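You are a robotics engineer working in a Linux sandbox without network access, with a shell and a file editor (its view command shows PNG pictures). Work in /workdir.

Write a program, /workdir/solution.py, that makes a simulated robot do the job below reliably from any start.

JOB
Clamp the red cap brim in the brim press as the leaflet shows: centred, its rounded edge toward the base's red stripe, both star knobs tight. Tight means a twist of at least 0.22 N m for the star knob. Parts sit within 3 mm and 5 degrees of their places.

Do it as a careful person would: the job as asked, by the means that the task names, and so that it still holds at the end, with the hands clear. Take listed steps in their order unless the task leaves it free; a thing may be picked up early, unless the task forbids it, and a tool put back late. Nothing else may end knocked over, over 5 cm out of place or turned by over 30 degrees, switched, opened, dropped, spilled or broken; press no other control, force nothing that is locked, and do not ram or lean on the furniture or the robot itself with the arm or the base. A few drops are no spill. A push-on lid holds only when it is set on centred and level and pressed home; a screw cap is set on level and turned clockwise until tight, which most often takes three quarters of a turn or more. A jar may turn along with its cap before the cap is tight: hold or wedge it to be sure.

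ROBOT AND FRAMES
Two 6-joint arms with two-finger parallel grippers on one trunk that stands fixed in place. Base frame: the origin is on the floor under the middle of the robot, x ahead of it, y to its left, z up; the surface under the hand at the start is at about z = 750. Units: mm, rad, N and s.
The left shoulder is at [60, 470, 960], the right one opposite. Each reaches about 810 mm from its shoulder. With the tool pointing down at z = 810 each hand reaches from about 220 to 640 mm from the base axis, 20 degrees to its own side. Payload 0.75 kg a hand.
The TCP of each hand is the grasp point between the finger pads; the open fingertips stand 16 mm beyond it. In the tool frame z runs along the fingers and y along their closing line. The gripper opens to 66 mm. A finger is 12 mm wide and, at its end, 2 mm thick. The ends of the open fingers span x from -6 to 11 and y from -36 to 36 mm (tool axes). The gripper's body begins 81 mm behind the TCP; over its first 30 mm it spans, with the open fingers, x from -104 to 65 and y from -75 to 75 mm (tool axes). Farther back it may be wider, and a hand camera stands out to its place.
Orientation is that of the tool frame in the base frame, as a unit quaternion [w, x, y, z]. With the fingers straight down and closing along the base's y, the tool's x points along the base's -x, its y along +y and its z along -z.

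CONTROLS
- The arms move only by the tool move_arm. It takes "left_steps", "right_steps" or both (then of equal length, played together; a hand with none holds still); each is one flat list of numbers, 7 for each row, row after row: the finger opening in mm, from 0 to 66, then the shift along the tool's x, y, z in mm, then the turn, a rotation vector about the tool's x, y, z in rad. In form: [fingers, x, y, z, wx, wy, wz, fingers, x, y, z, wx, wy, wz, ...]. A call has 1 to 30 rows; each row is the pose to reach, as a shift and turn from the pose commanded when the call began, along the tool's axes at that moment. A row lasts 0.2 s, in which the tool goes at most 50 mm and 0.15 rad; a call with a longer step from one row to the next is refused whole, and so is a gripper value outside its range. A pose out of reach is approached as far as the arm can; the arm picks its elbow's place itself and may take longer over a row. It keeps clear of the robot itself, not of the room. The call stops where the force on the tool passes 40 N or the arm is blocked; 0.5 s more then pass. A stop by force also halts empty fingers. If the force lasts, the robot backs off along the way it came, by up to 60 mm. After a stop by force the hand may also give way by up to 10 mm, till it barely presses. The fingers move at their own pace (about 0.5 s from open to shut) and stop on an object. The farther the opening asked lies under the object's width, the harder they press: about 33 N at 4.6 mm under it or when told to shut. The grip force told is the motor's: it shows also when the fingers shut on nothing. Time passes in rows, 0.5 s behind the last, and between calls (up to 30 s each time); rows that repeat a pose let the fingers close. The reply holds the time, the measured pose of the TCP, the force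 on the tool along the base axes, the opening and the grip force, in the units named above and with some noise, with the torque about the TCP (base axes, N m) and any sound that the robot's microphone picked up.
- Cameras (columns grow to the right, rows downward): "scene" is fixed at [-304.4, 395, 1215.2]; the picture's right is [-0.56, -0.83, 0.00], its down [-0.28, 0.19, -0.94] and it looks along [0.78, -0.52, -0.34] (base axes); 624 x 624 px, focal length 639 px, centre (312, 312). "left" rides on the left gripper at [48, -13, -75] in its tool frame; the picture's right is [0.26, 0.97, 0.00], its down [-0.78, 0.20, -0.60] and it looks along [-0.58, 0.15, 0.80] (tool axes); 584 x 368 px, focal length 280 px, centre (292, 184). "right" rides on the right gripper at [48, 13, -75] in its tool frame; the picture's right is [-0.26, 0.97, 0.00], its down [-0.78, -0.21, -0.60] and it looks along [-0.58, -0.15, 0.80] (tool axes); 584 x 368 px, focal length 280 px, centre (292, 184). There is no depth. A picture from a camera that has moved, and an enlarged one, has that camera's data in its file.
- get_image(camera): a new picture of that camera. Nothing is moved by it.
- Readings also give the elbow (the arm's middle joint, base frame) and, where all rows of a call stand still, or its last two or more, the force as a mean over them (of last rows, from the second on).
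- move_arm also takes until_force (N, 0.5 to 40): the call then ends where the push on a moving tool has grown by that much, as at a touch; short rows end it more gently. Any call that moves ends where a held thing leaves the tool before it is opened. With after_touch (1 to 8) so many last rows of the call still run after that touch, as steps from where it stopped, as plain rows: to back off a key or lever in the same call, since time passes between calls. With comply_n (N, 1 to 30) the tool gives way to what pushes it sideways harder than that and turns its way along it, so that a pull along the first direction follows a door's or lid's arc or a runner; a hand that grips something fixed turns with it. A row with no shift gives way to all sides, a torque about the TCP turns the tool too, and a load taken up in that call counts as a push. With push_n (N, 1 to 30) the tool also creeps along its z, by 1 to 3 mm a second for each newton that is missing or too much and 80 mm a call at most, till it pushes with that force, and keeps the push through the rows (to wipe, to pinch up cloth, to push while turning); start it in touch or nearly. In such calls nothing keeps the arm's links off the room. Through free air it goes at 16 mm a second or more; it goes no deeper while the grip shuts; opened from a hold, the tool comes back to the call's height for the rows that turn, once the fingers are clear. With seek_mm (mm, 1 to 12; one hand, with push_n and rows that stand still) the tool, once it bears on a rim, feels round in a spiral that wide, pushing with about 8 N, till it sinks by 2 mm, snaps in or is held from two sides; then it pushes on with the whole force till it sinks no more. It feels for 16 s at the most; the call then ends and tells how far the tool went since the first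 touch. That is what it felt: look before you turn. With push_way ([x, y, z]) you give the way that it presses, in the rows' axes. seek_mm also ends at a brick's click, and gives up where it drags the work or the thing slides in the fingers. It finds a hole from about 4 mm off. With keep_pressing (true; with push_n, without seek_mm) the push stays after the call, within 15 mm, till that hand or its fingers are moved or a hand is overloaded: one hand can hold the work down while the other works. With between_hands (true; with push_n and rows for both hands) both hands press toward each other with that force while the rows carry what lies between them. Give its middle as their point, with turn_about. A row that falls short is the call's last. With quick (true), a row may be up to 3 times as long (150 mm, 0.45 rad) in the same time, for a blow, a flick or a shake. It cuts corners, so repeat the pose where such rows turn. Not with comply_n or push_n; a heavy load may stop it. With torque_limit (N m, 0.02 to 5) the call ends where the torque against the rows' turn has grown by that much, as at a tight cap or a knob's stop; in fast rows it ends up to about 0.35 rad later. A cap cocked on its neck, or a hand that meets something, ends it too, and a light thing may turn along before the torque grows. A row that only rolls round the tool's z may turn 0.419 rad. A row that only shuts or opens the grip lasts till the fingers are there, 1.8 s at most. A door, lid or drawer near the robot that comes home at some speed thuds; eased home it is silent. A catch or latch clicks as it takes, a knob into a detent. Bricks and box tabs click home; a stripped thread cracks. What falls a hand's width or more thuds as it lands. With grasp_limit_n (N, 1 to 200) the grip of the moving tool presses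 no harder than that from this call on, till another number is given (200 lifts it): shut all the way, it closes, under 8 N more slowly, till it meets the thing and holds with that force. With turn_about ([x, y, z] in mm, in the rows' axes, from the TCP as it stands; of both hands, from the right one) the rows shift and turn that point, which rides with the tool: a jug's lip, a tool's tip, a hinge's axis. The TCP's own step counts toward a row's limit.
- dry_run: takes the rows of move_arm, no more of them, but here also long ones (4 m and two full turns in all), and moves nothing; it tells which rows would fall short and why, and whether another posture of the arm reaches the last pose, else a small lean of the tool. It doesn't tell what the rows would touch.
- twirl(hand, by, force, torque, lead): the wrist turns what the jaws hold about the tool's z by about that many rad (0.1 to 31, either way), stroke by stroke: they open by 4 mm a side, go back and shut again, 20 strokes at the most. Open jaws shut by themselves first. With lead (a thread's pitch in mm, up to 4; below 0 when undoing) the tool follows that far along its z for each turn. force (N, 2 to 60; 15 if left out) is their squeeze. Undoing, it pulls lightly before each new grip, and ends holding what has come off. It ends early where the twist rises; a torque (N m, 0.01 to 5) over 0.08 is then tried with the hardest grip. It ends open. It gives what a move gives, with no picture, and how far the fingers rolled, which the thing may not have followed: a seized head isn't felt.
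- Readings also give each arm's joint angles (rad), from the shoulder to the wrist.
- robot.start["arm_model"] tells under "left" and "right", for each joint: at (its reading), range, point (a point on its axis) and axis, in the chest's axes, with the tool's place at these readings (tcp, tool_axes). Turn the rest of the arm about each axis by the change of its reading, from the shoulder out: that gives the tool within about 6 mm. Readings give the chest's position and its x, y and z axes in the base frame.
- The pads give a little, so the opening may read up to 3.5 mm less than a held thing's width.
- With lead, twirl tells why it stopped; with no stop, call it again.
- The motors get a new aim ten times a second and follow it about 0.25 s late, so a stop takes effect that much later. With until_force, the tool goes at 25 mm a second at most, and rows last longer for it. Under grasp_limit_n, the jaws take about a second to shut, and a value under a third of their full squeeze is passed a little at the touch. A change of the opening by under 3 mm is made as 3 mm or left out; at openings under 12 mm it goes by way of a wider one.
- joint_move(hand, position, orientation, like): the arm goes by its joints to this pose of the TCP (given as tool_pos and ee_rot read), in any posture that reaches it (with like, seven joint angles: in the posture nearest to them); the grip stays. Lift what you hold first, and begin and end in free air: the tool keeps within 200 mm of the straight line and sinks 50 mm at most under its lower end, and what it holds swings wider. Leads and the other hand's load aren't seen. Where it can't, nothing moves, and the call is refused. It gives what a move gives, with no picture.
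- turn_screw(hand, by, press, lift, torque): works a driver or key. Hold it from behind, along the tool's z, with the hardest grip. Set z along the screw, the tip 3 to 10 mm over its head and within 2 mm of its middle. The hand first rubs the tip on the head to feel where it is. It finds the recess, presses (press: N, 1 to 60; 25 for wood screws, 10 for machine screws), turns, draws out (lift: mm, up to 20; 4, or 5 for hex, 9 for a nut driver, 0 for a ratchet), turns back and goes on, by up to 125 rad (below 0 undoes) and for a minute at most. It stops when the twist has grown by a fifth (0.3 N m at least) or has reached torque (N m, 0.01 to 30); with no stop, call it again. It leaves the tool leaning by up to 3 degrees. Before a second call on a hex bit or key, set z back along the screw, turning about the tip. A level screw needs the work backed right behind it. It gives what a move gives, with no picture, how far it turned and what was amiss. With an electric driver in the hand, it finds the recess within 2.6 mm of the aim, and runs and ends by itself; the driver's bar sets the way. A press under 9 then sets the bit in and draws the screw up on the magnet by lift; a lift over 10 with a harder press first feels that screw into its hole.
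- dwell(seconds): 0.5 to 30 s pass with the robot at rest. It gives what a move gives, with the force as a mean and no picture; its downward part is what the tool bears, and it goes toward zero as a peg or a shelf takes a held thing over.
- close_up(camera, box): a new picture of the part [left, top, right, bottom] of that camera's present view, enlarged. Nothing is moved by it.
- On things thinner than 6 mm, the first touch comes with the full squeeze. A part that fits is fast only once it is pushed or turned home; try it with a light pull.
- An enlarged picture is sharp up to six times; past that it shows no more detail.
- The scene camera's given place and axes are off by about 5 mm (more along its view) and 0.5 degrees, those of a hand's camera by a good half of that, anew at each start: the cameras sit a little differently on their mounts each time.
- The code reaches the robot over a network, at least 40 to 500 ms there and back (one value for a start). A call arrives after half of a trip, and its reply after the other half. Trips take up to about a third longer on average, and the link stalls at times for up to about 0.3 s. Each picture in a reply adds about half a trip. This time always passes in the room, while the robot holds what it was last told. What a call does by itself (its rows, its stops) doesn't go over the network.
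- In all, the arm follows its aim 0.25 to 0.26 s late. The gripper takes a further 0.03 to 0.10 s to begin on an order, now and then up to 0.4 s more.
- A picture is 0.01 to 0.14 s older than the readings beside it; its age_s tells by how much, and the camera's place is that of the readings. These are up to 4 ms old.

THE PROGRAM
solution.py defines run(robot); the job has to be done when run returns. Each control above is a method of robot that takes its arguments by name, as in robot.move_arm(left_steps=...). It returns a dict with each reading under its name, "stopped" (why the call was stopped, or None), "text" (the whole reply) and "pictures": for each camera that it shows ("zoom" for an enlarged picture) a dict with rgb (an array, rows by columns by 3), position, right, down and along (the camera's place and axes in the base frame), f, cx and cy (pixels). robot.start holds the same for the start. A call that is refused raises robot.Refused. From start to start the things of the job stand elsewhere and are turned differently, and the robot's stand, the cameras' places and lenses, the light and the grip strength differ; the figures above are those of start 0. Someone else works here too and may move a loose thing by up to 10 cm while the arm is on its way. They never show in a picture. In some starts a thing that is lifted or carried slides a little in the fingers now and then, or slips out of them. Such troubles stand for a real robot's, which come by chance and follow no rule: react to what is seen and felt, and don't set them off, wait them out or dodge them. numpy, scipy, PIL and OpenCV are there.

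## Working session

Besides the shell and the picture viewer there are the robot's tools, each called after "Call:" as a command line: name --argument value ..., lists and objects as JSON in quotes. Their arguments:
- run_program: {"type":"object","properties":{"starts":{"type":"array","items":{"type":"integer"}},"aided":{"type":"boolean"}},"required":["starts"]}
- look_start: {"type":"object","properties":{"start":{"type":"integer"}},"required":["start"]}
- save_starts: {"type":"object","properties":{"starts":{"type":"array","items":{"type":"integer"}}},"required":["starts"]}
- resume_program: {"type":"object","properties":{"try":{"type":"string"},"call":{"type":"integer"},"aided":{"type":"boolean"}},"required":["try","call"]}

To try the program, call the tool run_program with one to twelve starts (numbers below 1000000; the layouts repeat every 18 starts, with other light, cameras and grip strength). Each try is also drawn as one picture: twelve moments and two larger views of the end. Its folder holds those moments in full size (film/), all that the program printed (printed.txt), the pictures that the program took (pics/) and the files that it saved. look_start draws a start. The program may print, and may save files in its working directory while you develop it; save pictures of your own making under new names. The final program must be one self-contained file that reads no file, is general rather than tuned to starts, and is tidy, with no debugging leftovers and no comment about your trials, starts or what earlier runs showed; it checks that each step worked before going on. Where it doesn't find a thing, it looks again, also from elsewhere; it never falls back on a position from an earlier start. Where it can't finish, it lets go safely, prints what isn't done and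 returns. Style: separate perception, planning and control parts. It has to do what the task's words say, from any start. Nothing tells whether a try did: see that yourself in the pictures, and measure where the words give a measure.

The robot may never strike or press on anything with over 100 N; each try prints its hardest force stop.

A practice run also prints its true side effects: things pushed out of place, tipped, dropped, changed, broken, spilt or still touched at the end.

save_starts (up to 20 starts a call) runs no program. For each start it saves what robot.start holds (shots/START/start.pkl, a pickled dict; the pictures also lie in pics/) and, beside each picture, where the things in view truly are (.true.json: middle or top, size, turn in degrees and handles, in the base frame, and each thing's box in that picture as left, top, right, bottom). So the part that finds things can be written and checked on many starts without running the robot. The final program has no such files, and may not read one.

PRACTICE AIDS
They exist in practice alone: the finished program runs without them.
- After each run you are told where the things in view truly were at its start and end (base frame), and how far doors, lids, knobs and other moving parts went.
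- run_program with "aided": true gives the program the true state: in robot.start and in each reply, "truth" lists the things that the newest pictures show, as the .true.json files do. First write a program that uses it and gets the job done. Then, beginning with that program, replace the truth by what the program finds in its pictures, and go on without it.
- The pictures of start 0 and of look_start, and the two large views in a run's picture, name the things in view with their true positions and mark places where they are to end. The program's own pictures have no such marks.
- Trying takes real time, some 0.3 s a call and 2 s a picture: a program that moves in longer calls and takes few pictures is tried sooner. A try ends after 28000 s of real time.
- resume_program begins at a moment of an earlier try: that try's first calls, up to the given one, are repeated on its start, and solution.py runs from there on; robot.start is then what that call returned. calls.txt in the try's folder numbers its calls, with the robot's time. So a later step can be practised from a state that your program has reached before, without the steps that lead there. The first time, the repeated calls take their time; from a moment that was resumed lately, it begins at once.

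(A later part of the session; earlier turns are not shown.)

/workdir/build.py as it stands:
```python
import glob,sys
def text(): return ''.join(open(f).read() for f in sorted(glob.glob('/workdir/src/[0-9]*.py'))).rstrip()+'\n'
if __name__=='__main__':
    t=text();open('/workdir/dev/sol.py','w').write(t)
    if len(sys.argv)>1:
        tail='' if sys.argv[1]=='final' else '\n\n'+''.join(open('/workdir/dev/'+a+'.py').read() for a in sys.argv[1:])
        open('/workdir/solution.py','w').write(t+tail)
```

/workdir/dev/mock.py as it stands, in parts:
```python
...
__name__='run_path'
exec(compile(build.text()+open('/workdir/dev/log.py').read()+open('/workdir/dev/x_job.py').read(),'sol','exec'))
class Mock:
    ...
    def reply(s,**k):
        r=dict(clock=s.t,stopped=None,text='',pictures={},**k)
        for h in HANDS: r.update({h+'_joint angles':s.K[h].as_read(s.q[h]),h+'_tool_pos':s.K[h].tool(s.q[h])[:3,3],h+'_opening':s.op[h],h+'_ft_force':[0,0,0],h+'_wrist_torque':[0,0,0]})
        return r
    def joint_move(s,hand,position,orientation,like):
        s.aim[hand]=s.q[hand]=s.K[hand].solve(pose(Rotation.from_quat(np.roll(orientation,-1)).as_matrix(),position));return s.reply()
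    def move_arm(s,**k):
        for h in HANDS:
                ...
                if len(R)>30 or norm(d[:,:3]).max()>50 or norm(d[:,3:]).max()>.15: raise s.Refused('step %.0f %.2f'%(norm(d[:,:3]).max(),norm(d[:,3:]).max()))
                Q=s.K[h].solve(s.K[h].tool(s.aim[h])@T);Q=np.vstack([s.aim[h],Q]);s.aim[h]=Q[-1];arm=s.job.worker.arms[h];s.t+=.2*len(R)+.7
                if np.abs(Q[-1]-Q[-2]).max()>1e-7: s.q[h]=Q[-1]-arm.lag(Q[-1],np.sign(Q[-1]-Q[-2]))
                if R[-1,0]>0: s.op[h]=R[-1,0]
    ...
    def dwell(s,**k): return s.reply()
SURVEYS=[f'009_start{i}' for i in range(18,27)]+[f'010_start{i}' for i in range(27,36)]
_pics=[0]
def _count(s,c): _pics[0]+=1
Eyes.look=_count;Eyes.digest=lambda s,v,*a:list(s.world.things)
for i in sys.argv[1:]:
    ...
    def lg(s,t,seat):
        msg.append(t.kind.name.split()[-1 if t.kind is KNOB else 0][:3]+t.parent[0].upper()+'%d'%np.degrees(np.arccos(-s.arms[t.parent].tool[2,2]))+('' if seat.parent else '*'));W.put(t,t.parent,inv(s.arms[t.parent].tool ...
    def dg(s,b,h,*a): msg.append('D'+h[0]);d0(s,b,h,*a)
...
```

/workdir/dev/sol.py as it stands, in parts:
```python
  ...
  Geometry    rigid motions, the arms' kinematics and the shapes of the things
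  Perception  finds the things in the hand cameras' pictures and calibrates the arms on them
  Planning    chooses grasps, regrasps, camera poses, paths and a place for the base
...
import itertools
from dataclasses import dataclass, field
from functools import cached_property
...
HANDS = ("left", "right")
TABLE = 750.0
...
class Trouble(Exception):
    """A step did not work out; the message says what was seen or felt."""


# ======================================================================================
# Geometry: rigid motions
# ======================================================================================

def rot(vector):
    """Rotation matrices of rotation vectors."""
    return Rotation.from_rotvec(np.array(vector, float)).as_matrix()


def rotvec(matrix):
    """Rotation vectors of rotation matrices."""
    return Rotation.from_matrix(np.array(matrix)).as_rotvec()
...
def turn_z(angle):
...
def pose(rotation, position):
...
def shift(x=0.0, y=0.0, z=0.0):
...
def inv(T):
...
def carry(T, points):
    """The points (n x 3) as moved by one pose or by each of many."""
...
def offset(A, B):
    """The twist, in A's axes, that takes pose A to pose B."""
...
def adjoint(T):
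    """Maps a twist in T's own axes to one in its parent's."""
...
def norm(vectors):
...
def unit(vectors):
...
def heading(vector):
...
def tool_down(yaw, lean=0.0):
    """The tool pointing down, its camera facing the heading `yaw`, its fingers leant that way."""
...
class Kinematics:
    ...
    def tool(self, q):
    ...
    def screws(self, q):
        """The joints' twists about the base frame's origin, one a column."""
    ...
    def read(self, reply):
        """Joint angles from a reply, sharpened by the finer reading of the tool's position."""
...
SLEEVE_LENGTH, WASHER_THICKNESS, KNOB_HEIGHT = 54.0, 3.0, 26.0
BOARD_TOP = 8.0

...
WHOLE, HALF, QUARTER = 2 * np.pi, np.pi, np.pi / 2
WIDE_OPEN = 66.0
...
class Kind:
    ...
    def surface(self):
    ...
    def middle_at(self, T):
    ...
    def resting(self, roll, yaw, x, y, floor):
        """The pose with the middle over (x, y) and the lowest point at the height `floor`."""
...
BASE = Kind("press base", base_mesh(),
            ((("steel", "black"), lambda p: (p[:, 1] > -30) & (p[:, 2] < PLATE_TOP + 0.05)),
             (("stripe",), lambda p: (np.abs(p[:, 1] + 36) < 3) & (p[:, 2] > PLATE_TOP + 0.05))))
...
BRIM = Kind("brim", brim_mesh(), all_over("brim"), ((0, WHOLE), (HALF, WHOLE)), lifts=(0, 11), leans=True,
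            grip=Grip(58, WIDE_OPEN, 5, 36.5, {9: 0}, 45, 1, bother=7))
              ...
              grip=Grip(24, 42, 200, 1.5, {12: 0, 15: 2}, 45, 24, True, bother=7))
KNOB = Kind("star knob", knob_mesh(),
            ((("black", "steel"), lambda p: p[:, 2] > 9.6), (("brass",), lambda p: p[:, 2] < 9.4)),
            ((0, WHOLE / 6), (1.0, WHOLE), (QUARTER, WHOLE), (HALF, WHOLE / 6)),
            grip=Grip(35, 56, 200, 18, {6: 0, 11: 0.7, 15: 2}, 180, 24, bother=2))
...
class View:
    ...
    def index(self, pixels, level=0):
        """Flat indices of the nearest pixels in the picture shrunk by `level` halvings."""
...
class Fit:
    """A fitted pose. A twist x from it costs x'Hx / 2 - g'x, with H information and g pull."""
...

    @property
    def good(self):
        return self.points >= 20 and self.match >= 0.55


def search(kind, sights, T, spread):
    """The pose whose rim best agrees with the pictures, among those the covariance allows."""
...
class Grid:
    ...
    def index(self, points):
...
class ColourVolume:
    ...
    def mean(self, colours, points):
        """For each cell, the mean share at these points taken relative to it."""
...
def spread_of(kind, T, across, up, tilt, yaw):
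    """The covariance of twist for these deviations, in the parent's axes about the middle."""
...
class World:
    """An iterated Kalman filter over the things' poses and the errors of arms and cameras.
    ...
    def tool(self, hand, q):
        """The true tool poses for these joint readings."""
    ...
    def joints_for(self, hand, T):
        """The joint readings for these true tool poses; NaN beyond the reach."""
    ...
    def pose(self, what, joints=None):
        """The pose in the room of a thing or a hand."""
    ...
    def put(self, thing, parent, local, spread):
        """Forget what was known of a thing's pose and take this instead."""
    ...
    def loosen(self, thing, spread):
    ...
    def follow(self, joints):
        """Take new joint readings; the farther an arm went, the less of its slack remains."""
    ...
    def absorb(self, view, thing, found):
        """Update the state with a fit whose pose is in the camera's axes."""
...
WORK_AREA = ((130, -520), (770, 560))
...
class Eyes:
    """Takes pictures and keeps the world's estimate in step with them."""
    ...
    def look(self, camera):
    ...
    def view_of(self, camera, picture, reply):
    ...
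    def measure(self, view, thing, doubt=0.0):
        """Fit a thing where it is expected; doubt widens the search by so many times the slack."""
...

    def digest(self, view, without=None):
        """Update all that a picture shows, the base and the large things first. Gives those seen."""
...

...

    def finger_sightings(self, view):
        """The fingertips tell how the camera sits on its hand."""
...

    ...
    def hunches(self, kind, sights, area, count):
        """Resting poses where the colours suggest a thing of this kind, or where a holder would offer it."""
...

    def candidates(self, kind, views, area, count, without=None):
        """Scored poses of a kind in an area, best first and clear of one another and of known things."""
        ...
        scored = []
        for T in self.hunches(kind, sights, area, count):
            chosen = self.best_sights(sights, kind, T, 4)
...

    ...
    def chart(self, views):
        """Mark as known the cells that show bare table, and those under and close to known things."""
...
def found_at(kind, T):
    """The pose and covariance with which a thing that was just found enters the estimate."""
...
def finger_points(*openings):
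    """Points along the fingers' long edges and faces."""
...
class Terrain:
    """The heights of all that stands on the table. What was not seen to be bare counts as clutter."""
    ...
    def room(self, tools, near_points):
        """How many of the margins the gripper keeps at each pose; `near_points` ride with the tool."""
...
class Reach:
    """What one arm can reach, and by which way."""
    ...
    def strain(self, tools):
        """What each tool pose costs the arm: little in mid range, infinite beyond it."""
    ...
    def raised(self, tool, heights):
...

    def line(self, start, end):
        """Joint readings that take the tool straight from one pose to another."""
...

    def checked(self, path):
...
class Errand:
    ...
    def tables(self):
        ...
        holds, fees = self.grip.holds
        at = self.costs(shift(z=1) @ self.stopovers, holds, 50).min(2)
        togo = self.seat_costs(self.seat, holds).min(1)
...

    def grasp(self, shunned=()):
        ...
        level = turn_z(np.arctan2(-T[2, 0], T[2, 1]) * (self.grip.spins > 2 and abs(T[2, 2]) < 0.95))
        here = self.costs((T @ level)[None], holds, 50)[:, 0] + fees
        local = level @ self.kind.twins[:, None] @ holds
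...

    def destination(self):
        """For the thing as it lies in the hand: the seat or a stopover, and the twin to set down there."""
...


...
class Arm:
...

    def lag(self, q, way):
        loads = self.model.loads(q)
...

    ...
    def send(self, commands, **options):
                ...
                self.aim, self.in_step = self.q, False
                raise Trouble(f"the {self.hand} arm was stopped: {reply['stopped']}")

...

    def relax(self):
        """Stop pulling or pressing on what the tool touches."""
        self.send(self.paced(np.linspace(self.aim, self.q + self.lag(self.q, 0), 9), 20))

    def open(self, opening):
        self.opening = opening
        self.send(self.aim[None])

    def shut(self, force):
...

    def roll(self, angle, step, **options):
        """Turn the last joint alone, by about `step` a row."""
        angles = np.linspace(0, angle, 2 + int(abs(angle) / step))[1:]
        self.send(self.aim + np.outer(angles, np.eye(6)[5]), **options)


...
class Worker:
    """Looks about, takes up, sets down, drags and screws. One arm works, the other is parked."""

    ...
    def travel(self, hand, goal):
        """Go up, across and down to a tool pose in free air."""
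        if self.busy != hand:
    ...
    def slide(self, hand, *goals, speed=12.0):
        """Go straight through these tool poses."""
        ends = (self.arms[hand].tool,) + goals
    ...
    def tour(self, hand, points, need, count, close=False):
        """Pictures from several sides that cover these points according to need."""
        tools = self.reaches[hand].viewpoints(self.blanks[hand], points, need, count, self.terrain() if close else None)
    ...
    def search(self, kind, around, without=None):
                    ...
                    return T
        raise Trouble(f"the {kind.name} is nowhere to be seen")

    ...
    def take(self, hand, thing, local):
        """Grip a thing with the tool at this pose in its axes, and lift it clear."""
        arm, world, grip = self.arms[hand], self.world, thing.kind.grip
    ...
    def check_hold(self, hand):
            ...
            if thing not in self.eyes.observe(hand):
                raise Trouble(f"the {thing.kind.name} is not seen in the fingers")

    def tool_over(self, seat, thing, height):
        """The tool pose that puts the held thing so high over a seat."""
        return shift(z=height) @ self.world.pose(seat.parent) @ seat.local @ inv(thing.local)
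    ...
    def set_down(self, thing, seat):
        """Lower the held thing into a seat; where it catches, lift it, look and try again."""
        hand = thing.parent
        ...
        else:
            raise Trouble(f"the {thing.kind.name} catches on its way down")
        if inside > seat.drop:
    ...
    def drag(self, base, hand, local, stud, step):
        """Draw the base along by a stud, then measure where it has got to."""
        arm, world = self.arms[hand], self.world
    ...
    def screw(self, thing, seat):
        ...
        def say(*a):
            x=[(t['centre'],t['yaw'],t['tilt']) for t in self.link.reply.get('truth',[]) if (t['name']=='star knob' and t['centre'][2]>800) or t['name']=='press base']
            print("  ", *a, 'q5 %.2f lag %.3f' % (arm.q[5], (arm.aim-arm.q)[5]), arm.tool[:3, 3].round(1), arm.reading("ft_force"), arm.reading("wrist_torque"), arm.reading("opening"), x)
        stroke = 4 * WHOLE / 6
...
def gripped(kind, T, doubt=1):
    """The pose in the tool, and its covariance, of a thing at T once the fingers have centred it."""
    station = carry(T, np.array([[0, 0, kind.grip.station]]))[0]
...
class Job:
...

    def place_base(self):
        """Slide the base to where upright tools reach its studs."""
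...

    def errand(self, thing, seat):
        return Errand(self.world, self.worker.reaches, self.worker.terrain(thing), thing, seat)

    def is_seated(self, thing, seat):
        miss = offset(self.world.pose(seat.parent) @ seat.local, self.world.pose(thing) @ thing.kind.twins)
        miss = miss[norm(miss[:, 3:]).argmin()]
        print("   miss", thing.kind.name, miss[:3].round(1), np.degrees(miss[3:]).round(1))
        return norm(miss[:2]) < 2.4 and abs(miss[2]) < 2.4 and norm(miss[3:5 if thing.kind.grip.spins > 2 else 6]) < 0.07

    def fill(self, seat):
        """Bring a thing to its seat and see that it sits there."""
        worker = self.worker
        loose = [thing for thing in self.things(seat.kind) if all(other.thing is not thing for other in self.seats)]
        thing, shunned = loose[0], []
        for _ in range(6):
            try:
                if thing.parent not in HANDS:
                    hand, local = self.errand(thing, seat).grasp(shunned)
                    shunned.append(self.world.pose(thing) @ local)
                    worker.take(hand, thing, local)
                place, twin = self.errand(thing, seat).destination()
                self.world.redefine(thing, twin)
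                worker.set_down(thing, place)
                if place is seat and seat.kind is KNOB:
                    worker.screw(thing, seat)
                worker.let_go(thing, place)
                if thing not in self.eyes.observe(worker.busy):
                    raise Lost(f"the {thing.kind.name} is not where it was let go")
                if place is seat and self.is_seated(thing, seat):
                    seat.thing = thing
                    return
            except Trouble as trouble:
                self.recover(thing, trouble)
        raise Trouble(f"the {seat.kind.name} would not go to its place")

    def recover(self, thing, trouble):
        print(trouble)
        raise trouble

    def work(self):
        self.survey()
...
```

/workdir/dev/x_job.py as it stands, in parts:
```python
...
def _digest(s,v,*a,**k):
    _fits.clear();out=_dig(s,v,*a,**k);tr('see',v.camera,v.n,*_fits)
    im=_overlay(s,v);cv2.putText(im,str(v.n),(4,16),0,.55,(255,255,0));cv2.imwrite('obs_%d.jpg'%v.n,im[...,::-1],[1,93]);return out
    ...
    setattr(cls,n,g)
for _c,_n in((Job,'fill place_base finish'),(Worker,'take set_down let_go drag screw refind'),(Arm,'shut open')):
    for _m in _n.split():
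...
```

View /workdir/v/a.png

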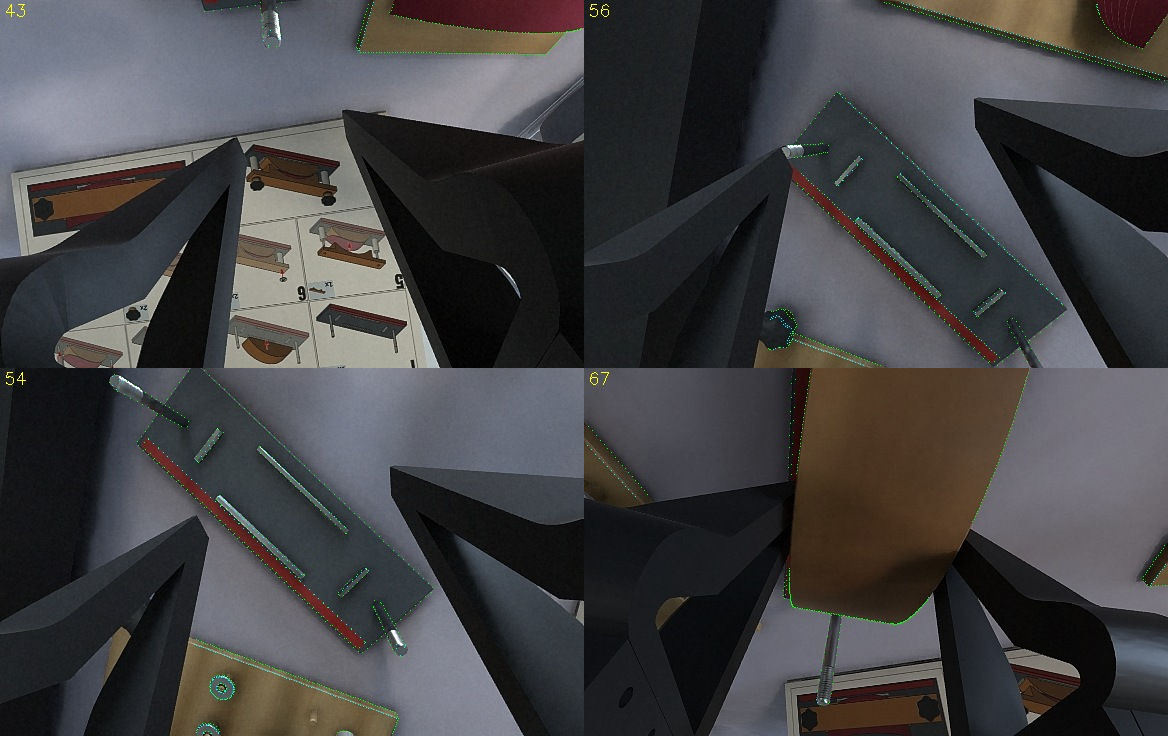

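```bash
cd /workdir && cp -r src src_bak_ctx4 && python - <<'E'
import re
def sub(f,a,b,n=1):
    s=open(f).read(); assert s.count(a)>=1,(f,a); open(f,'w').write(s.replace(a,b) if n==0 else s.replace(a,b,n))
sub('src/00_head.py','from dataclasses import dataclass, field','from dataclasses import dataclass, field, replace')
sub('src/00_head.py','''or felt."""
''','''or felt."""


class Stopped(Trouble):
    """A move ended early."""


class Lost(Trouble):
    """A thing is not where it was thought to be."""

    def __init__(self, thing):
        super().__init__(f"the {thing.kind.name} is not where it should be")
        self.thing = thing
''')
sub('src/20_shapes.py','BOARD_TOP = 8.0','BOARD_TOP, PITCH = 8.0, 1.25')
# eyes
s=open('src/40_eyes.py').read()
a=s.index('    def digest(');b=s.index('    def finger_sightings')
s=s[:a]+'''    def remeasure(self, view, thing, moved, found):
        """A fit that allows for `moved` having been pushed a little, if it is clearly the better one."""
        before = self.world.cov.copy()
        self.world.loosen(moved, spread_of(moved.kind, moved.local, 5, 0.2, 0.001, min(4 / moved.kind.mesh.radius, 0.3)))
        wider = self.measure(view, thing)
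        if wider.points >= 20 and wider.match > max(found.match + 0.15, 0.7):
            return wider
        self.world.cov = before
        return found

    def digest(self, view, focus=None, without=None):
        """Update all that a picture shows, the large things first. Tells of each thing in view whether it fits."""
        seen = {}
        for thing in sorted(self.world.things, key=lambda thing: (thing.kind is not BASE, -thing.kind.mesh.radius)):
            if thing is without or (found := self.measure(view, thing)).points < 20:
                continue
            press = thing if thing.kind is BASE else thing.parent
            if found.match < 0.6 and isinstance(press, Thing) and thing.kind.mesh.radius > 50:
                found = self.remeasure(view, thing, press, found)
            if found.match < 0.8 and thing is focus:
                found = self.remeasure(view, thing, thing, found)
            if found.good:
                self.world.absorb(view, thing, found)
            seen[thing] = found.good
        return seen

    def observe(self, camera, focus=None):
        return self.digest(self.look(camera), focus)

'''+s[b:]
s=s.replace('''    def candidates(self, kind, views, area, count, without=None):''','''    def candidates(self, kind, views, area, count, without=None, guesses=()):''')
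s=s.replace('''for T in self.hunches(kind, sights, area, count):''','''for T in (*guesses, *self.hunches(kind, sights, area, count)):''')
open('src/40_eyes.py','w').write(s)
# planning
sub('src/50_planning.py','''        here = self.costs((T @ level)[None], holds, 50)[:, 0] + fees''','''        here = self.costs((T @ level)[None], holds, self.RISE)[:, 0] + fees''')
sub('src/50_planning.py','self.stopovers, holds, 50)','self.stopovers, holds, self.RISE)',0)
s=open('src/50_planning.py').read()
a=s.index('    def destination(');b=s.index('# ====',a)
s=s[:a]+'''    def destination(self, aside=False):
        """The seat or a stopover, turned so that the thing can be set down there as it lies in the hand."""
        hand, holds = HANDS.index(self.thing.parent), inv(self.thing.local)[None]
        cost, seat = self.seat_costs(self.seat, holds)[hand, :, 0] + (np.inf if aside else 0), self.seat
        if cost.min() > self.grip.bother + 1 and len(self.stopovers):
            others = (self.costs(shift(z=1) @ self.stopovers, holds, self.RISE)[hand, :, :, 0]
                      + np.minimum(self.tables[1], 100)[:, None])
            if others.min() < cost.min():
                best = others.min(1).argmin()
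                cost, seat = others[best], Seat(self.kind, self.stopovers[best])
        if np.isinf(cost.min()):
            raise Trouble(f"the {self.kind.name} cannot be set down as it is held")
        return replace(seat, local=seat.local @ self.kind.twins[cost.argmin()])


'''+s[b:]
s=s.replace('''    def line(self, start, end):''','''    def backed(self, tool, distance, terrain):
        """The pose drawn back along the fingers, or raised where there is no room or reach for that."""
        back = tool @ shift(z=-distance)
        if np.isfinite(self.strain(back)) and terrain.room(back[None], finger_points(WIDE_OPEN))[0] >= 3:
            return back
        return self.raised(tool, np.array([0, distance]))[1]

    def line(self, start, end):''')
open('src/50_planning.py','w').write(s)
# control
sub('src/60_control.py','''raise Trouble(f"the {self.hand} arm was stopped''','''raise Stopped(f"the {self.hand} arm was stopped''')
sub('src/60_control.py','''    def lag(self, q, way):''','''    @property
    def twist(self):
        """The torque against a clockwise turn of the tool, with the last joint's friction."""
        return -self.model.tool(self.q)[:3, 2] @ self.reading("wrist_torque")

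    def lag(self, q, way):''')
sub('src/60_control.py','''    def relax(self):
        """Stop pulling or pressing on what the tool touches."""
        self.send(self.paced(np.linspace(self.aim, self.q + self.lag(self.q, 0), 9), 20))
''','''    def relax(self):
        """Stop pulling or pressing on what the tool touches."""
        self.send(self.paced(np.linspace(self.aim, self.q + self.lag(self.q, 0), 9), 20))

    def float_through(self, path, **options):
        """Go through these joint readings, one a row, with a lead for the arm's weight alone."""
        self.send(path + self.lag(path, 0), **options)
''')
sub('src/60_control.py','''    def roll(self, angle, step, **options):
        """Turn the last joint alone, by about `step` a row."""
        angles = np.linspace(0, angle, 2 + int(abs(angle) / step))[1:]
        self.send(self.aim + np.outer(angles, np.eye(6)[5]), **options)''','''    def roll(self, angle, step):
        """Turn the last joint alone, by about `step` a row."""
        angles = np.linspace(0, angle, 2 + int(abs(angle) / step))[1:]
        self.send(self.aim + np.outer(angles, np.eye(6)[5]))''')
E
cat > src/65_skills.py <<'E'


# ======================================================================================
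# Control: skills
# ======================================================================================

class Worker:
    """Looks about, takes up, sets down, drags and screws. One arm works, the other is parked."""

    PARKS = {hand: shift(300, y, TABLE + 360) @ tool_down(0) for hand, y in zip(HANDS, (440, -440))}
    STROKE = (-1.8, 2.2)       # the wrist's roll at the start and at the end of a stroke
    TIGHT = 0.30               # N m beyond the friction of an idle stroke

    def __init__(self, robot):
        self.world = World(robot.start)
        self.link = Link(robot, self.world)
        self.eyes = Eyes(self.link, self.world)
        self.arms = {hand: Arm(self.link, hand) for hand in HANDS}
        self.reaches = {hand: Reach(self.world, hand) for hand in HANDS}
        self.blanks = {hand: self.eyes.view_of(hand, robot.start["pictures"][hand], robot.start) for hand in HANDS}
        self.busy = None

    def terrain(self, without=None):
        return Terrain(self.world, self.eyes.known, without)

    # ---- getting about

    def begin(self):
        for hand, arm in self.arms.items():
            arm.jump(self.world.joints_for(hand, self.PARKS[hand]))

    def park(self):
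        if self.busy:
            self.travel(self.busy, self.PARKS[self.busy])
            self.busy = None

    def travel(self, hand, goal):
        """Go up, across and down to a tool pose in free air."""
        if self.busy != hand:
            self.park()
        self.busy, arm = hand, self.arms[hand]
        if not arm.in_step:
            arm.jump(arm.aim)
        near = finger_points(max(arm.opening, arm.reading("opening")))
        if arm.held:
            near = np.vstack([near, carry(arm.held.local, arm.held.kind.surface[0][::2])])
        arm.follow(self.reaches[hand].route(goal, self.terrain(), near))

    def slide(self, hand, *goals, speed=12.0):
        """Go straight through these tool poses."""
        ends = (self.arms[hand].tool,) + goals
        self.arms[hand].follow(np.vstack([self.reaches[hand].line(*pair) for pair in zip(ends, goals)]), speed)

    def rise(self, hand, height):
        self.slide(hand, *self.reaches[hand].raised(self.arms[hand].tool, np.linspace(0, height, 3))[1:], speed=20)

    def back_off(self, opening):
        """After trouble: free the fingers from what they touch but should not hold, and get clear."""
        arm = self.arms[self.busy]
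        if not arm.held and arm.opening < opening:
            arm.relax()
            arm.open(opening)
        if arm.tool[2, 3] < TABLE + 170:
            self.rise(self.busy, min(TABLE + 190 - arm.tool[2, 3], 90))

    # ---- looking

    def tour(self, hand, points, need, count, close=False):
        """Pictures from several sides that cover these points according to need."""
        tools = self.reaches[hand].viewpoints(self.blanks[hand], points, need, count, self.terrain() if close else None)
        self.arms[hand].opening, views = WIDE_OPEN, []
        while tools:
            steps = np.abs(self.world.joints_for(hand, np.array(tools)) - self.arms[hand].q).max(1)
            self.travel(hand, tools.pop(steps.argmin()))
            views.append(self.eyes.look(hand))
        return views

    def free_hands(self, point):
        """The hands that hold nothing, the handier one for this point first."""
        return sorted((hand for hand in HANDS if not self.arms[hand].held),
                      key=lambda hand: norm(self.reaches[hand].shoulder - point) - 60 * (hand == self.busy))

    def look_at(self, thing, count):
        """Measure a thing from several sides. Gives whether most pictures show it."""
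        points = carry(self.world.pose(thing), thing.kind.surface[0][::8])
        views = self.tour(self.free_hands(points.mean(0))[0], points, np.ones(len(points)), count, close=True)
        return 2 * sum(self.eyes.digest(view, thing).get(thing, False) for view in views) >= count

    def search(self, kind, around, without=None, guesses=()):
        """Find a thing of this kind, first near a point, then all over the work area. Gives its pose and the views."""
        views = []
        for radius in (130, 130, 250, 700):
            low, high = np.clip([around[:2] - radius, around[:2] + radius], *WORK_AREA)
            points = np.mgrid[low[0]:high[0]:12j, low[1]:high[1]:12j, TABLE + 20:TABLE + 21].reshape(3, -1).T
            need = np.random.default_rng(len(views)).exponential(size=len(points)) ** 3
            for hand in self.free_hands(around)[:1 + (radius > 300)]:
                for view in self.tour(hand, points, need, 3, close=radius < 300):
                    self.eyes.digest(view, without=without)
                    views.append(view)
            for score, T in self.eyes.candidates(kind, views, (low, high), 2, without, guesses)[:1]:
                if score > 0.55 - radius / 5000:
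                    return T, views
        raise Trouble(f"the {kind.name} is nowhere to be seen")

    def refind(self, thing, guesses=()):
        """Search for a thing round the place where it was last."""
        T, views = self.search(thing.kind, thing.kind.middle_at(self.world.pose(thing)), thing, guesses)
        self.world.put(thing, None, *found_at(thing.kind, T))
        for view in views:
            self.eyes.digest(view)
        self.eyes.chart(views)

    # ---- taking up and setting down

    def approach(self, hand, thing, local, opening, distance):
        """Bring the open fingers round a thing, with two looks on the way."""
        arm, world = self.arms[hand], self.world
        goal = world.pose(thing) @ local
        way = (self.reaches[hand].backed(goal, distance, self.terrain()) - goal)[:3, 3]
        arm.opening = opening
        self.travel(hand, shift(*way) @ goal)
        for shares in ((0.85, 0.45), (0.3, 0)):
            world.loosen(thing, spread_of(thing.kind, thing.local, 0.7, 0.1, 0.002, 0.005))
            if not self.eyes.observe(hand, thing).get(thing, True):
                raise Lost(thing)
            goal = world.pose(thing) @ local
            self.slide(hand, *(shift(*share * way) @ goal for share in shares))
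        if (miss := norm(offset(arm.tool, goal)[:3])) > 4.5:
            raise Trouble(f"the fingers came to rest {miss:.0f} mm from their place at the {thing.kind.name}")

    def grip(self, hand, kind):
        arm = self.arms[hand]
        arm.shut(kind.grip.force)
        if abs(arm.reading("opening") + 1.5 - kind.grip.width) > 4.5:
            raise Trouble(f"the fingers closed to {arm.reading('opening'):.0f} mm at the {kind.name}")

    def take(self, hand, thing, local):
        """Grip a thing with the tool at this pose in its axes, and lift it clear."""
        self.approach(hand, thing, local, thing.kind.grip.opening, 90)
        T = inv(self.arms[hand].tool) @ self.world.pose(thing)
        self.grip(hand, thing.kind)
        self.world.put(thing, hand, *gripped(thing.kind, T))
        self.rise(hand, 50)
        self.check_hold(thing)

    def feel(self, thing):
        """Whether a thing is still in the fingers; if not, it is taken to lie below them."""
        if thing.parent in HANDS and self.arms[thing.parent].reading("opening") < thing.kind.grip.width / 2 - 3:
            T = thing.kind.resting(0, 0, *self.arms[thing.parent].tool[:2, 3], TABLE)
            self.world.put(thing, None, T, spread_of(thing.kind, T, 1, 1, 0.01, 0.01))
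        return thing.parent in HANDS

    def check_hold(self, thing):
        """Feel that the thing is still held and see how it lies in the fingers. Gives what the picture shows."""
        if not self.feel(thing):
            raise Lost(thing)
        view, local = self.eyes.look(thing.parent), thing.local
        matches = []
        for doubt in (1, 3, 7):
            self.world.put(thing, thing.parent, *gripped(thing.kind, local, doubt))
            matches.append((self.eyes.measure(view, thing).match - doubt / 40, doubt))
            if max(matches)[0] > 0.8:
                break
        self.world.put(thing, thing.parent, *gripped(thing.kind, local, max(matches)[1]))
        return self.eyes.digest(view)

    def tool_over(self, seat, thing, height):
        """The tool pose that puts the held thing so high over a seat."""
        return shift(z=height) @ self.world.pose(seat.parent) @ seat.local @ inv(thing.local)

    def way_off(self, seat, thing):
        """How far a thing lies from a seat, along the room's axes."""
        return (self.world.pose(thing) - self.world.pose(seat.parent) @ seat.local)[:3, 3]

    def aim(self, thing, seat):
        """Look at the held thing and at the press under it."""
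        seen = self.check_hold(thing)
        if seat.parent:
            press = [good for other, good in seen.items() if seat.parent in (other, other.parent)]
            if press and not any(press):
                raise Lost(seat.parent)
            if not seen.get(thing):
                raise Trouble(f"the {thing.kind.name} is not seen in the fingers")

    def set_down(self, thing, seat):
        """Lower the held thing into a seat; where it catches, lift it, look and try again."""
        hand, world = thing.parent, self.world
        inside = max(seat.entry - 9, seat.drop - 2)
        self.travel(hand, self.tool_over(seat, thing, seat.entry + 25))
        for _ in range(5):
            self.aim(thing, seat)
            self.slide(hand, *(self.tool_over(seat, thing, height) for height in (seat.entry + 14, inside)), speed=8)
            if not seat.parent:
                return
            if thing.kind is KNOB:
                self.start_thread(thing, seat)
            world.loosen(seat.parent, spread_of(BASE, seat.parent.local, 0.7, 0.01, 1e-4, 0.005))
            self.check_hold(thing)
            *across, height = self.way_off(seat, thing)
            if norm(across) < 2 and height < seat.entry + 3 if thing.kind is KNOB else (
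                    height < max((seat.entry + inside) / 2 + 1, 2.5)):
                break
            self.rise(hand, 25 + seat.entry - height)
        else:
            raise Trouble(f"the {thing.kind.name} catches on its way down")
        if inside > seat.drop:
            self.slide(hand, self.tool_over(seat, thing, seat.drop))

    def let_go(self, thing, seat):
        hand, world = thing.parent, self.world
        local = inv(world.pose(seat.parent)) @ world.pose(thing)
        if thing.kind is not KNOB:
            local[2, 3] = seat.local[2, 3]
        self.arms[hand].open(min(thing.kind.grip.width + 16, WIDE_OPEN))
        world.put(thing, seat.parent, local, spread_of(thing.kind, local, 1.5, 1.5, 0.04, 0.03))
        self.rise(hand, 45)
        if not self.eyes.observe(hand, thing).get(thing, False) and not self.look_at(thing, 2):
            raise Lost(thing)

    # ---- the base

    def drag(self, base, hand, local, stud, step):
        """Draw the base along by a stud, then measure where it has got to."""
        arm, world = self.arms[hand], self.world
        self.approach(hand, base, local, BasePlanner.OPENING, 120)
        arm.shut(200)
        start, state = arm.tool, state_of(world.pose(base))[None]
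        try:
            lead = BasePlanner.LEAD / 2
            for _ in range(3):
                short = norm(step) - (arm.tool - start)[:2, 3] @ unit(step)
                if short < 8 or arm.reading("opening") < 3:
                    break
                self.slide(hand, shift(*(step + lead * unit(step))) @ start)
                lead = min(lead + norm(step) - (arm.tool - start)[:2, 3] @ unit(step), 2 * BasePlanner.LEAD)
            arm.relax()
        finally:
            for _ in range(20):
                state = BasePlanner.drawn(state, stud, (arm.tool - start)[None, :2, 3] / 20)
            T = shift(*state[0, :2], TABLE) @ turn_z(state[0, 2])
            world.put(base, None, T, spread_of(BASE, T, 10, 0.2, 0.001, 0.1))
        arm.open(BasePlanner.OPENING)
        self.rise(hand, 80)
        if not self.look_at(base, 2):
            raise Lost(base)

    # ---- the knobs

    def stroke(self, hand, seat, press=0.0):
        """Turn the tool clockwise about a stud, to the end of a stroke. Gives whether the twist rose before."""
        arm = self.arms[hand]
        axis = shift(*(self.world.pose(seat.parent) @ seat.local)[:3, 3])
        angle = self.STROKE[1] - arm.q[5]
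        turns = turn_z(-np.linspace(0, angle, 2 + int(abs(angle) / 0.14)))
        tools = shift(z=-press) @ axis @ turns @ inv(axis) @ arm.tool
        path = self.reaches[hand].checked(self.world.joints_for(hand, tools))
        arm.float_through(path[:1])
        try:
            arm.float_through(path[1:], torque_limit=0.12)
        except Stopped:
            arm.float_through(arm.q[None])
            return True
        return False

    def start_thread(self, knob, seat):
        """Give the knob its first turn on the stud's tip; if it binds, turn it back."""
        arm = self.arms[knob.parent]
        start = arm.q[5]
        if self.stroke(knob.parent, seat, press=6):
            arm.roll(start - 1 - arm.q[5], 0.14)
            raise Trouble("the star knob binds on its stud")

    def draw_tight(self, hand, idle):
        """Turn on in small steps until the twist is well beyond that of an idle stroke."""
        arm = self.arms[hand]
        while arm.aim[5] < arm.model.high[5] - 0.15:
            arm.roll(0.05, 0.03)
            print("   twist", round(arm.twist, 2), round(idle, 2), round(arm.q[5], 2))
            if arm.twist > idle + self.TIGHT:
                return True
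        return False

    def knob_hold(self, hand, knob):
        """The strain, and the tool's pose in the knob's axes, of an upright hold at the start of a stroke."""
        holds = turn_z(np.arange(6) * WHOLE / 6) @ shift(z=KNOB.grip.station + 6) @ tool_down(0)
        tools = self.world.pose(knob) @ holds
        best = np.argmin(np.nan_to_num(np.abs(self.world.joints_for(hand, tools)[:, 5] - self.STROKE[0]), nan=9))
        return self.reaches[hand].strain(tools[best]), holds[best]

    def stand_on_stud(self, knob, seat, turned):
        """The knob is on its thread, so only its height and turn are in doubt; the base may have crept."""
        local = (shift(*seat.local[:2, 3], knob.local[2, 3] - PITCH * turned / WHOLE)
                 @ turn_z(heading(knob.local[:3, 0]) - turned))
        self.world.put(knob, seat.parent, local, spread_of(KNOB, local, 0.3, 0.7, 0.002, 0.25))
        self.world.loosen(seat.parent, spread_of(BASE, seat.parent.local, 1.5, 0.01, 1e-4, 0.012))

    def tighten(self, seat):
        """Screw the knob on this seat down, stroke by stroke, and draw it tight."""
        knob, world = seat.thing, self.world
        self.stand_on_stud(knob, seat, 0)
        hand = min(HANDS, key=lambda hand: self.knob_hold(hand, knob)[0] - 0.3 * (hand == self.busy))
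        arm, idle = self.arms[hand], [0.14]
        self.approach(hand, knob, self.knob_hold(hand, knob)[1], KNOB.grip.opening, 60)
        for _ in range(16):
            self.grip(hand, KNOB)
            start = arm.q[5]
            if self.stroke(hand, seat):
                tight = self.draw_tight(hand, np.median(idle))
            else:
                tight, idle = False, idle + [arm.twist]
            print("   stroke", round(arm.q[5] - start, 2), round(arm.twist, 2), arm.tool[:3, 3].round(1), arm.reading("ft_force"), arm.reading("opening"), self.way_off(seat, knob).round(1), [t["centre"] for t in self.link.reply.get("truth", []) if t["name"] == "star knob"])
            self.stand_on_stud(knob, seat, arm.q[5] - start)
            arm.open(KNOB.grip.opening)
            if tight:
                self.rise(hand, 45)
                return
            arm.roll(self.STROKE[0] - arm.q[5], 0.4)
            if not self.eyes.observe(hand, knob).get(knob, True):
                raise Lost(knob)
            goal = world.pose(knob) @ self.knob_hold(hand, knob)[1]
            if not arm.in_step:
                arm.jump(arm.aim)
            arm.roll(world.joints_for(hand, goal)[5] - arm.q[5], 0.4)
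            if norm(offset(arm.tool, goal)[:3]) > 2:
                self.slide(hand, goal)
        raise Trouble("the star knob turns without getting tight")


def gripped(kind, T, doubt=1):
    """The pose in the tool, and its covariance, of a thing at T once the fingers have centred it."""
    station = carry(T, np.array([[0, 0, kind.grip.station]]))[0]
    if kind.grip.spins == 2:
        turn = rot(np.cross(T[:3, 1], Y * np.sign(T[1, 1])))
    else:
        turn = rot(np.cross(T[:3, 2], unit(T[:3, 2] * (1, 0, 1))))
    middle = shift(*station * (1, 0, 1))
    T = middle @ pose(turn, np.zeros(3)) @ shift(*-station) @ T
    about = adjoint(inv(T) @ middle)
    spread = about @ np.diag(np.square([1.5 * doubt, 0.6, 1.5 * doubt, 0.015, 0.05 * doubt, 0.015])) @ about.T
    spread[5, 5] += {KNOB: 0.25, BRIM: 0.05}.get(kind, 0) ** 2
    return T, spread
E
python - <<'E'
f='/workdir/src/70_job.py';s=open(f).read()
a=s.index('    def place_base(')
s=s[:a]+'''    def errand(self, thing, seat):
        return Errand(self.world, self.worker.reaches, self.worker.terrain(thing), thing, seat)

    # ---- trouble

    def attempt(self, step, subject, tries):
        """Repeat a step until it reports success, setting things right after each trouble."""
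        trouble = None
        for _ in range(tries):
            try:
                if trouble:
                    self.recover(trouble, subject)
                trouble = None
                if step():
                    return
            except Trouble as new:
                print(f"Trouble: {new}")
                trouble = new
        self.recover(trouble, subject)
        raise Trouble(f"the {subject.kind.name} would not go to its place")

    def recover(self, trouble, thing):
        """Get the hand clear, and see where the thing is now."""
        worker = self.worker
        slipped = thing.parent in HANDS and not worker.feel(thing)
        if worker.busy:
            worker.back_off(thing.kind.grip.opening if thing.kind.grip else BasePlanner.OPENING)
        if isinstance(trouble, Lost) and trouble.thing is not thing:
            thing, slipped = trouble.thing, False
        if thing.parent not in HANDS and (slipped or isinstance(trouble, Lost) or not worker.look_at(thing, 2)):
            base = self.world.pose(self.seats[0].parent)
            worker.refind(thing, [self.world.pose(thing)] + [
                base @ seat.local @ shift(z=seat.entry * (seat.kind is KNOB))
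                for seat in self.seats if seat.kind is thing.kind])

    # ---- the steps

    def place_base(self):
        """Slide the base to where upright tools reach its studs."""
        worker, base = self.worker, self.seats[0].parent

        def step():
            drag = BasePlanner(self.world, worker.reaches, worker.terrain(base), self.seats).next_drag(base)
            return drag is None or worker.drag(base, *drag)

        self.attempt(step, base, 10)

    def miss(self, thing, seat):
        """How far a thing lies from its seat, as a share of what is put up with."""
        T = self.world.pose(seat.parent) @ seat.local
        twins = self.world.pose(thing) @ thing.kind.twins
        miss = min(offset(T, twins), key=lambda twist: norm(twist[3:]))
        print("   miss", thing.kind.name, miss[:3].round(1), np.degrees(miss[3:]).round(1))
        turn = norm(miss[3:]) / 0.07 if thing.kind.grip.spins < 3 else norm(miss[3:5]) / 0.25
        return max(norm(miss[:2]) / 2.5, miss[2] / (2.5 + seat.entry * (thing.kind is KNOB)), -miss[2] / 4, turn)

    def sits(self, thing, seat, share=1.0):
        """Whether a thing sits in its seat; the brim and doubtful cases are measured from two more sides."""
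        if self.miss(thing, seat) > 3:
            return False
        if thing.kind is BRIM or self.miss(thing, seat) > 0.8 * share:
            self.world.loosen(thing, spread_of(thing.kind, thing.local, 1.5, 1.5, 0.02, 0.02))
            if not self.worker.look_at(thing, 2):
                raise Lost(thing)
        return self.miss(thing, seat) < share

    def move(self, thing, seat, shunned, aside=False):
        """Take a thing up and set it down, in its seat or on the way there."""
        worker = self.worker
        if thing.parent not in HANDS:
            hand, local = self.errand(thing, seat).grasp(shunned)
            shunned.append(self.world.pose(thing) @ local)
            worker.take(hand, thing, local)
        place = self.errand(thing, seat).destination(aside)
        worker.set_down(thing, place)
        worker.let_go(thing, place)
        return True

    def fill(self, seat):
        """Bring a thing to its seat and see that it sits there."""
        loose = [thing for thing in self.things(seat.kind) if all(other.thing is not thing for other in self.seats)]
        thing, shunned, held = loose[0], [], []

        def step():
            held.append(thing.parent in HANDS)
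            share = 0.7 if thing.kind is BRIM and len(held) < 4 else 1
            if held[-1] or not self.sits(thing, seat, share):
                self.move(thing, seat, shunned, aside=held[-2:] == [True, True])
                return self.sits(thing, seat, share)
            return True

        self.attempt(step, thing, 9)
        seat.thing = thing

    def work(self):
        self.survey()
        self.place_base()
        while seat := next((seat for seat in self.seats if not seat.thing), None):
            self.fill(seat)
            if seat.kind is KNOB:
                self.attempt(lambda: self.worker.tighten(seat) is None, seat.thing, 4)
        self.worker.park()


def run(robot):
    Job(robot).work()
'''
open(f,'w').write(s)
f='/workdir/dev/x_job.py';s=open(f).read()
s=s.replace("'take set_down let_go drag screw refind'","'take set_down let_go drag tighten refind'").replace("(Arm,'shut open')","(Arm,'')")
s=s.replace("_dig(s,v,*a,**k)","_dig(s,v,*a,**k)")
open(f,'w').write(s)
E
python build.py log x_job && cat dev/resume.txt && python -m pyflakes dev/sol.py 2>&1 | head
```

```text
/workdir/runs/016_start36/ck_201_fillstar.pkl
python3.13: No module named pyflakes
```

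```bash
cd /workdir && python - <<'E'
f='/workdir/src/70_job.py';s=open(f).read()
s=s.replace('''        seat.thing = thing
''','''        if thing.parent is not seat.parent:
            local = inv(self.world.pose(seat.parent)) @ self.world.pose(thing)
            self.world.put(thing, seat.parent, local, spread_of(thing.kind, local, 1, 1, 0.02, 0.02))
        seat.thing = thing
''')
open(f,'w').write(s)
f='/workdir/dev/mock.py';s=open(f).read()
s=s.replace("Eyes.digest=lambda s,v,*a:list(s.world.things)","Eyes.digest=lambda s,v,*a,**k:{t:True for t in s.world.things};Eyes.measure=lambda s,v,t,*a:Fit(np.eye(4),match=1.)")
s=s.replace("s.aim[h]=Q[-1];arm","s.aim[h]=Q[-1];s.strokes+='torque_limit' in k;arm").replace("s.t=0\n","s.t=0;s.strokes=0\n")
s=s.replace("h+'_wrist_torque':[0,0,0]","h+'_wrist_torque':[0,0,.6]")
s=s.replace("""        return s.reply()
    def twirl""","""        return dict(s.reply(),stopped='tight' if 'torque_limit' in k and s.strokes%4==0 and not arm.held else None)
    def twirl""")
s=s.replace("W.pose(seat.parent)@seat.local,np.eye(6))","shift(z=7*(t.kind is KNOB and bool(seat.parent)))@W.pose(seat.parent)@seat.local,np.eye(6))")
open(f,'w').write(s)
E
python build.py log x_job; cd dev; OMP_NUM_THREADS=1 python mock.py 0 2>&1 | tail -8 | cut -c1-400
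```

```text
37 Trouble: the fingers came to rest 5 mm from their place at the brim
130 Trouble: the star knob catches on its way down
156 Trouble: the star knob catches on its way down
191 Trouble: the star knob catches on its way down
217 Trouble: the star knob catches on its way down
252 Trouble: the star knob catches on its way down
278 Trouble: the star knob catches on its way down
0 Dr lowL14 briL44 sleR0 sleR0 uppR0 wasR0 wasR0 knoR0* knoR0* knoR0* !! Trouble('the star knob would not go to its place') g fill attempt | 289 calls 137 pics 851s cpu 18s
```

```bash
cd /workdir && python - <<'E'
f='/workdir/dev/mock.py';s=open(f).read()
s=s.replace("if np.abs(Q[-1]-Q[-2]).max()>1e-7: s.q[h]=Q[-1]-arm.lag(Q[-1],np.sign(Q[-1]-Q[-2]))","""if _goal[0] is not None: s.q[h]=_goal[0]
                else: s.q[h]=s.q[h]+(Q[-1]-Q[0])*np.eye(6)[5]""")
s=s.replace("SURVEYS=","""_goal=[None]
def _w(n):
    f=getattr(Arm,n)
    def g(s,path,*a,**k):
        _goal[0]=path[-1]
        try: f(s,path,*a,**k)
        finally: _goal[0]=None
    setattr(Arm,n,g)
_w('follow');_w('float_through')
SURVEYS=""")
open(f,'w').write(s)
E
cd dev; OMP_NUM_THREADS=1 python mock.py 0 2>&1 | tail -8 | cut -c1-400
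```

```text
102 Trouble: move_arm was refused: step 0 0.36
113 Trouble: move_arm was refused: step 0 0.36
155 Trouble: move_arm was refused: step 0 0.36
166 Trouble: move_arm was refused: step 0 0.36
0 Dr lowL14 briL14 sleR0 sleR0 uppR0 wasR0 wasR0 knoR0 knoR0* knoR0 | 182 calls 85 pics 393s cpu 15s
```

Call:
resume_program --try "016_start36" --call 201 --aided true

```text
start 36: the program ran to its end; ended at 865 s after 210 calls; force stops 0; side effects: none; picture: runs/019_start36/film.png
truly, at the start (base frame, mm): press base middle [319.0, 32.0, 796.0], turned 8.0 degrees; lower mould middle [274.0, 193.0, 783.0], turned -143.0 degrees; cap brim middle [418.0, 207.0, 788.0], turned -90.0 degrees; upper mould middle [365.0, -345.0, 780.0], turned 0.0 degrees; stop sleeve middle [449.0, -298.0, 785.0], turned -87.0 degrees; washer middle [345.0, -225.0, 769.0], turned -90.0 degrees; stop sleeve middle [472.0, -241.0, 785.0], turned 0.0 degrees; washer middle [345.0, -280.0, 769.0], turned -90.0 degrees; star knob middle [404.0, -281.0, 771.0], turned -77.0 degrees; star knob middle [252.0, -187.0, 763.0], turned 0.0 degrees; clamp board middle [365.0, -285.0, 761.0], turned -90.0 degrees; brim board middle [358.0, 207.0, 777.0], turned -90.0 degrees; brim press leaflet middle [694.0, -10.0, 883.0], turned -78.0 degrees; cap brush middle [459.0, -478.0, 766.0], turned -62.0 degrees
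truly, at the end (base frame, mm): press base middle [350.0, -54.0, 796.0], turned -25.0 degrees; lower mould middle [350.0, -54.0, 789.0], turned 155.0 degrees; cap brim middle [352.0, -50.0, 798.0], turned -25.0 degrees; upper mould middle [350.0, -53.0, 810.0], turned -25.0 degrees; stop sleeve middle [452.0, -102.0, 791.0], turned -158.0 degrees; washer middle [249.0, -7.0, 833.0], turned 41.0 degrees; stop sleeve middle [249.0, -7.0, 791.0], turned 17.0 degrees; washer middle [451.0, -101.0, 833.0], turned -102.0 degrees; star knob middle [452.0, -102.0, 847.0], turned -49.0 degrees; star knob middle [249.0, -7.0, 847.0], turned 87.0 degrees; box lid middle [513.0, 458.0, 850.0], turned -88.0 degrees; baseball cap middle [544.0, 454.0, 824.0], its own corners [[415.0, 534.0, 788.0], [415.0, 391.0, 777.0], [623.0, 380.0, 810.0], [620.0, 516.0, 832.0]], 71% lying open; baseball cap middle [522.0, 464.0, 799.0], its own corners [[373.0, 530.0, 765.0], [383.0, 380.0, 763.0], [593.0, 388.0, 765.0], [650.0, 557.0, 812.0]], 68% lying open; baseball cap middle [519.0, 464.0, 796.0], its own corners [[383.0, 536.0, 756.0], [389.0, 382.0, 756.0], [597.0, 403.0, 764.0], [598.0, 539.0, 766.0]], 70% lying open; cap brush middle [459.0, -478.0, 766.0], turned -62.0 degrees; storage box middle [513.0, 458.0, 800.0], turned -88.0 degrees
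truly, parts that move: lint roller roll turns from 0 (shut) to 360 (open) degrees: 0 at the start, 0 to 0 on the way, 0 at the end
```

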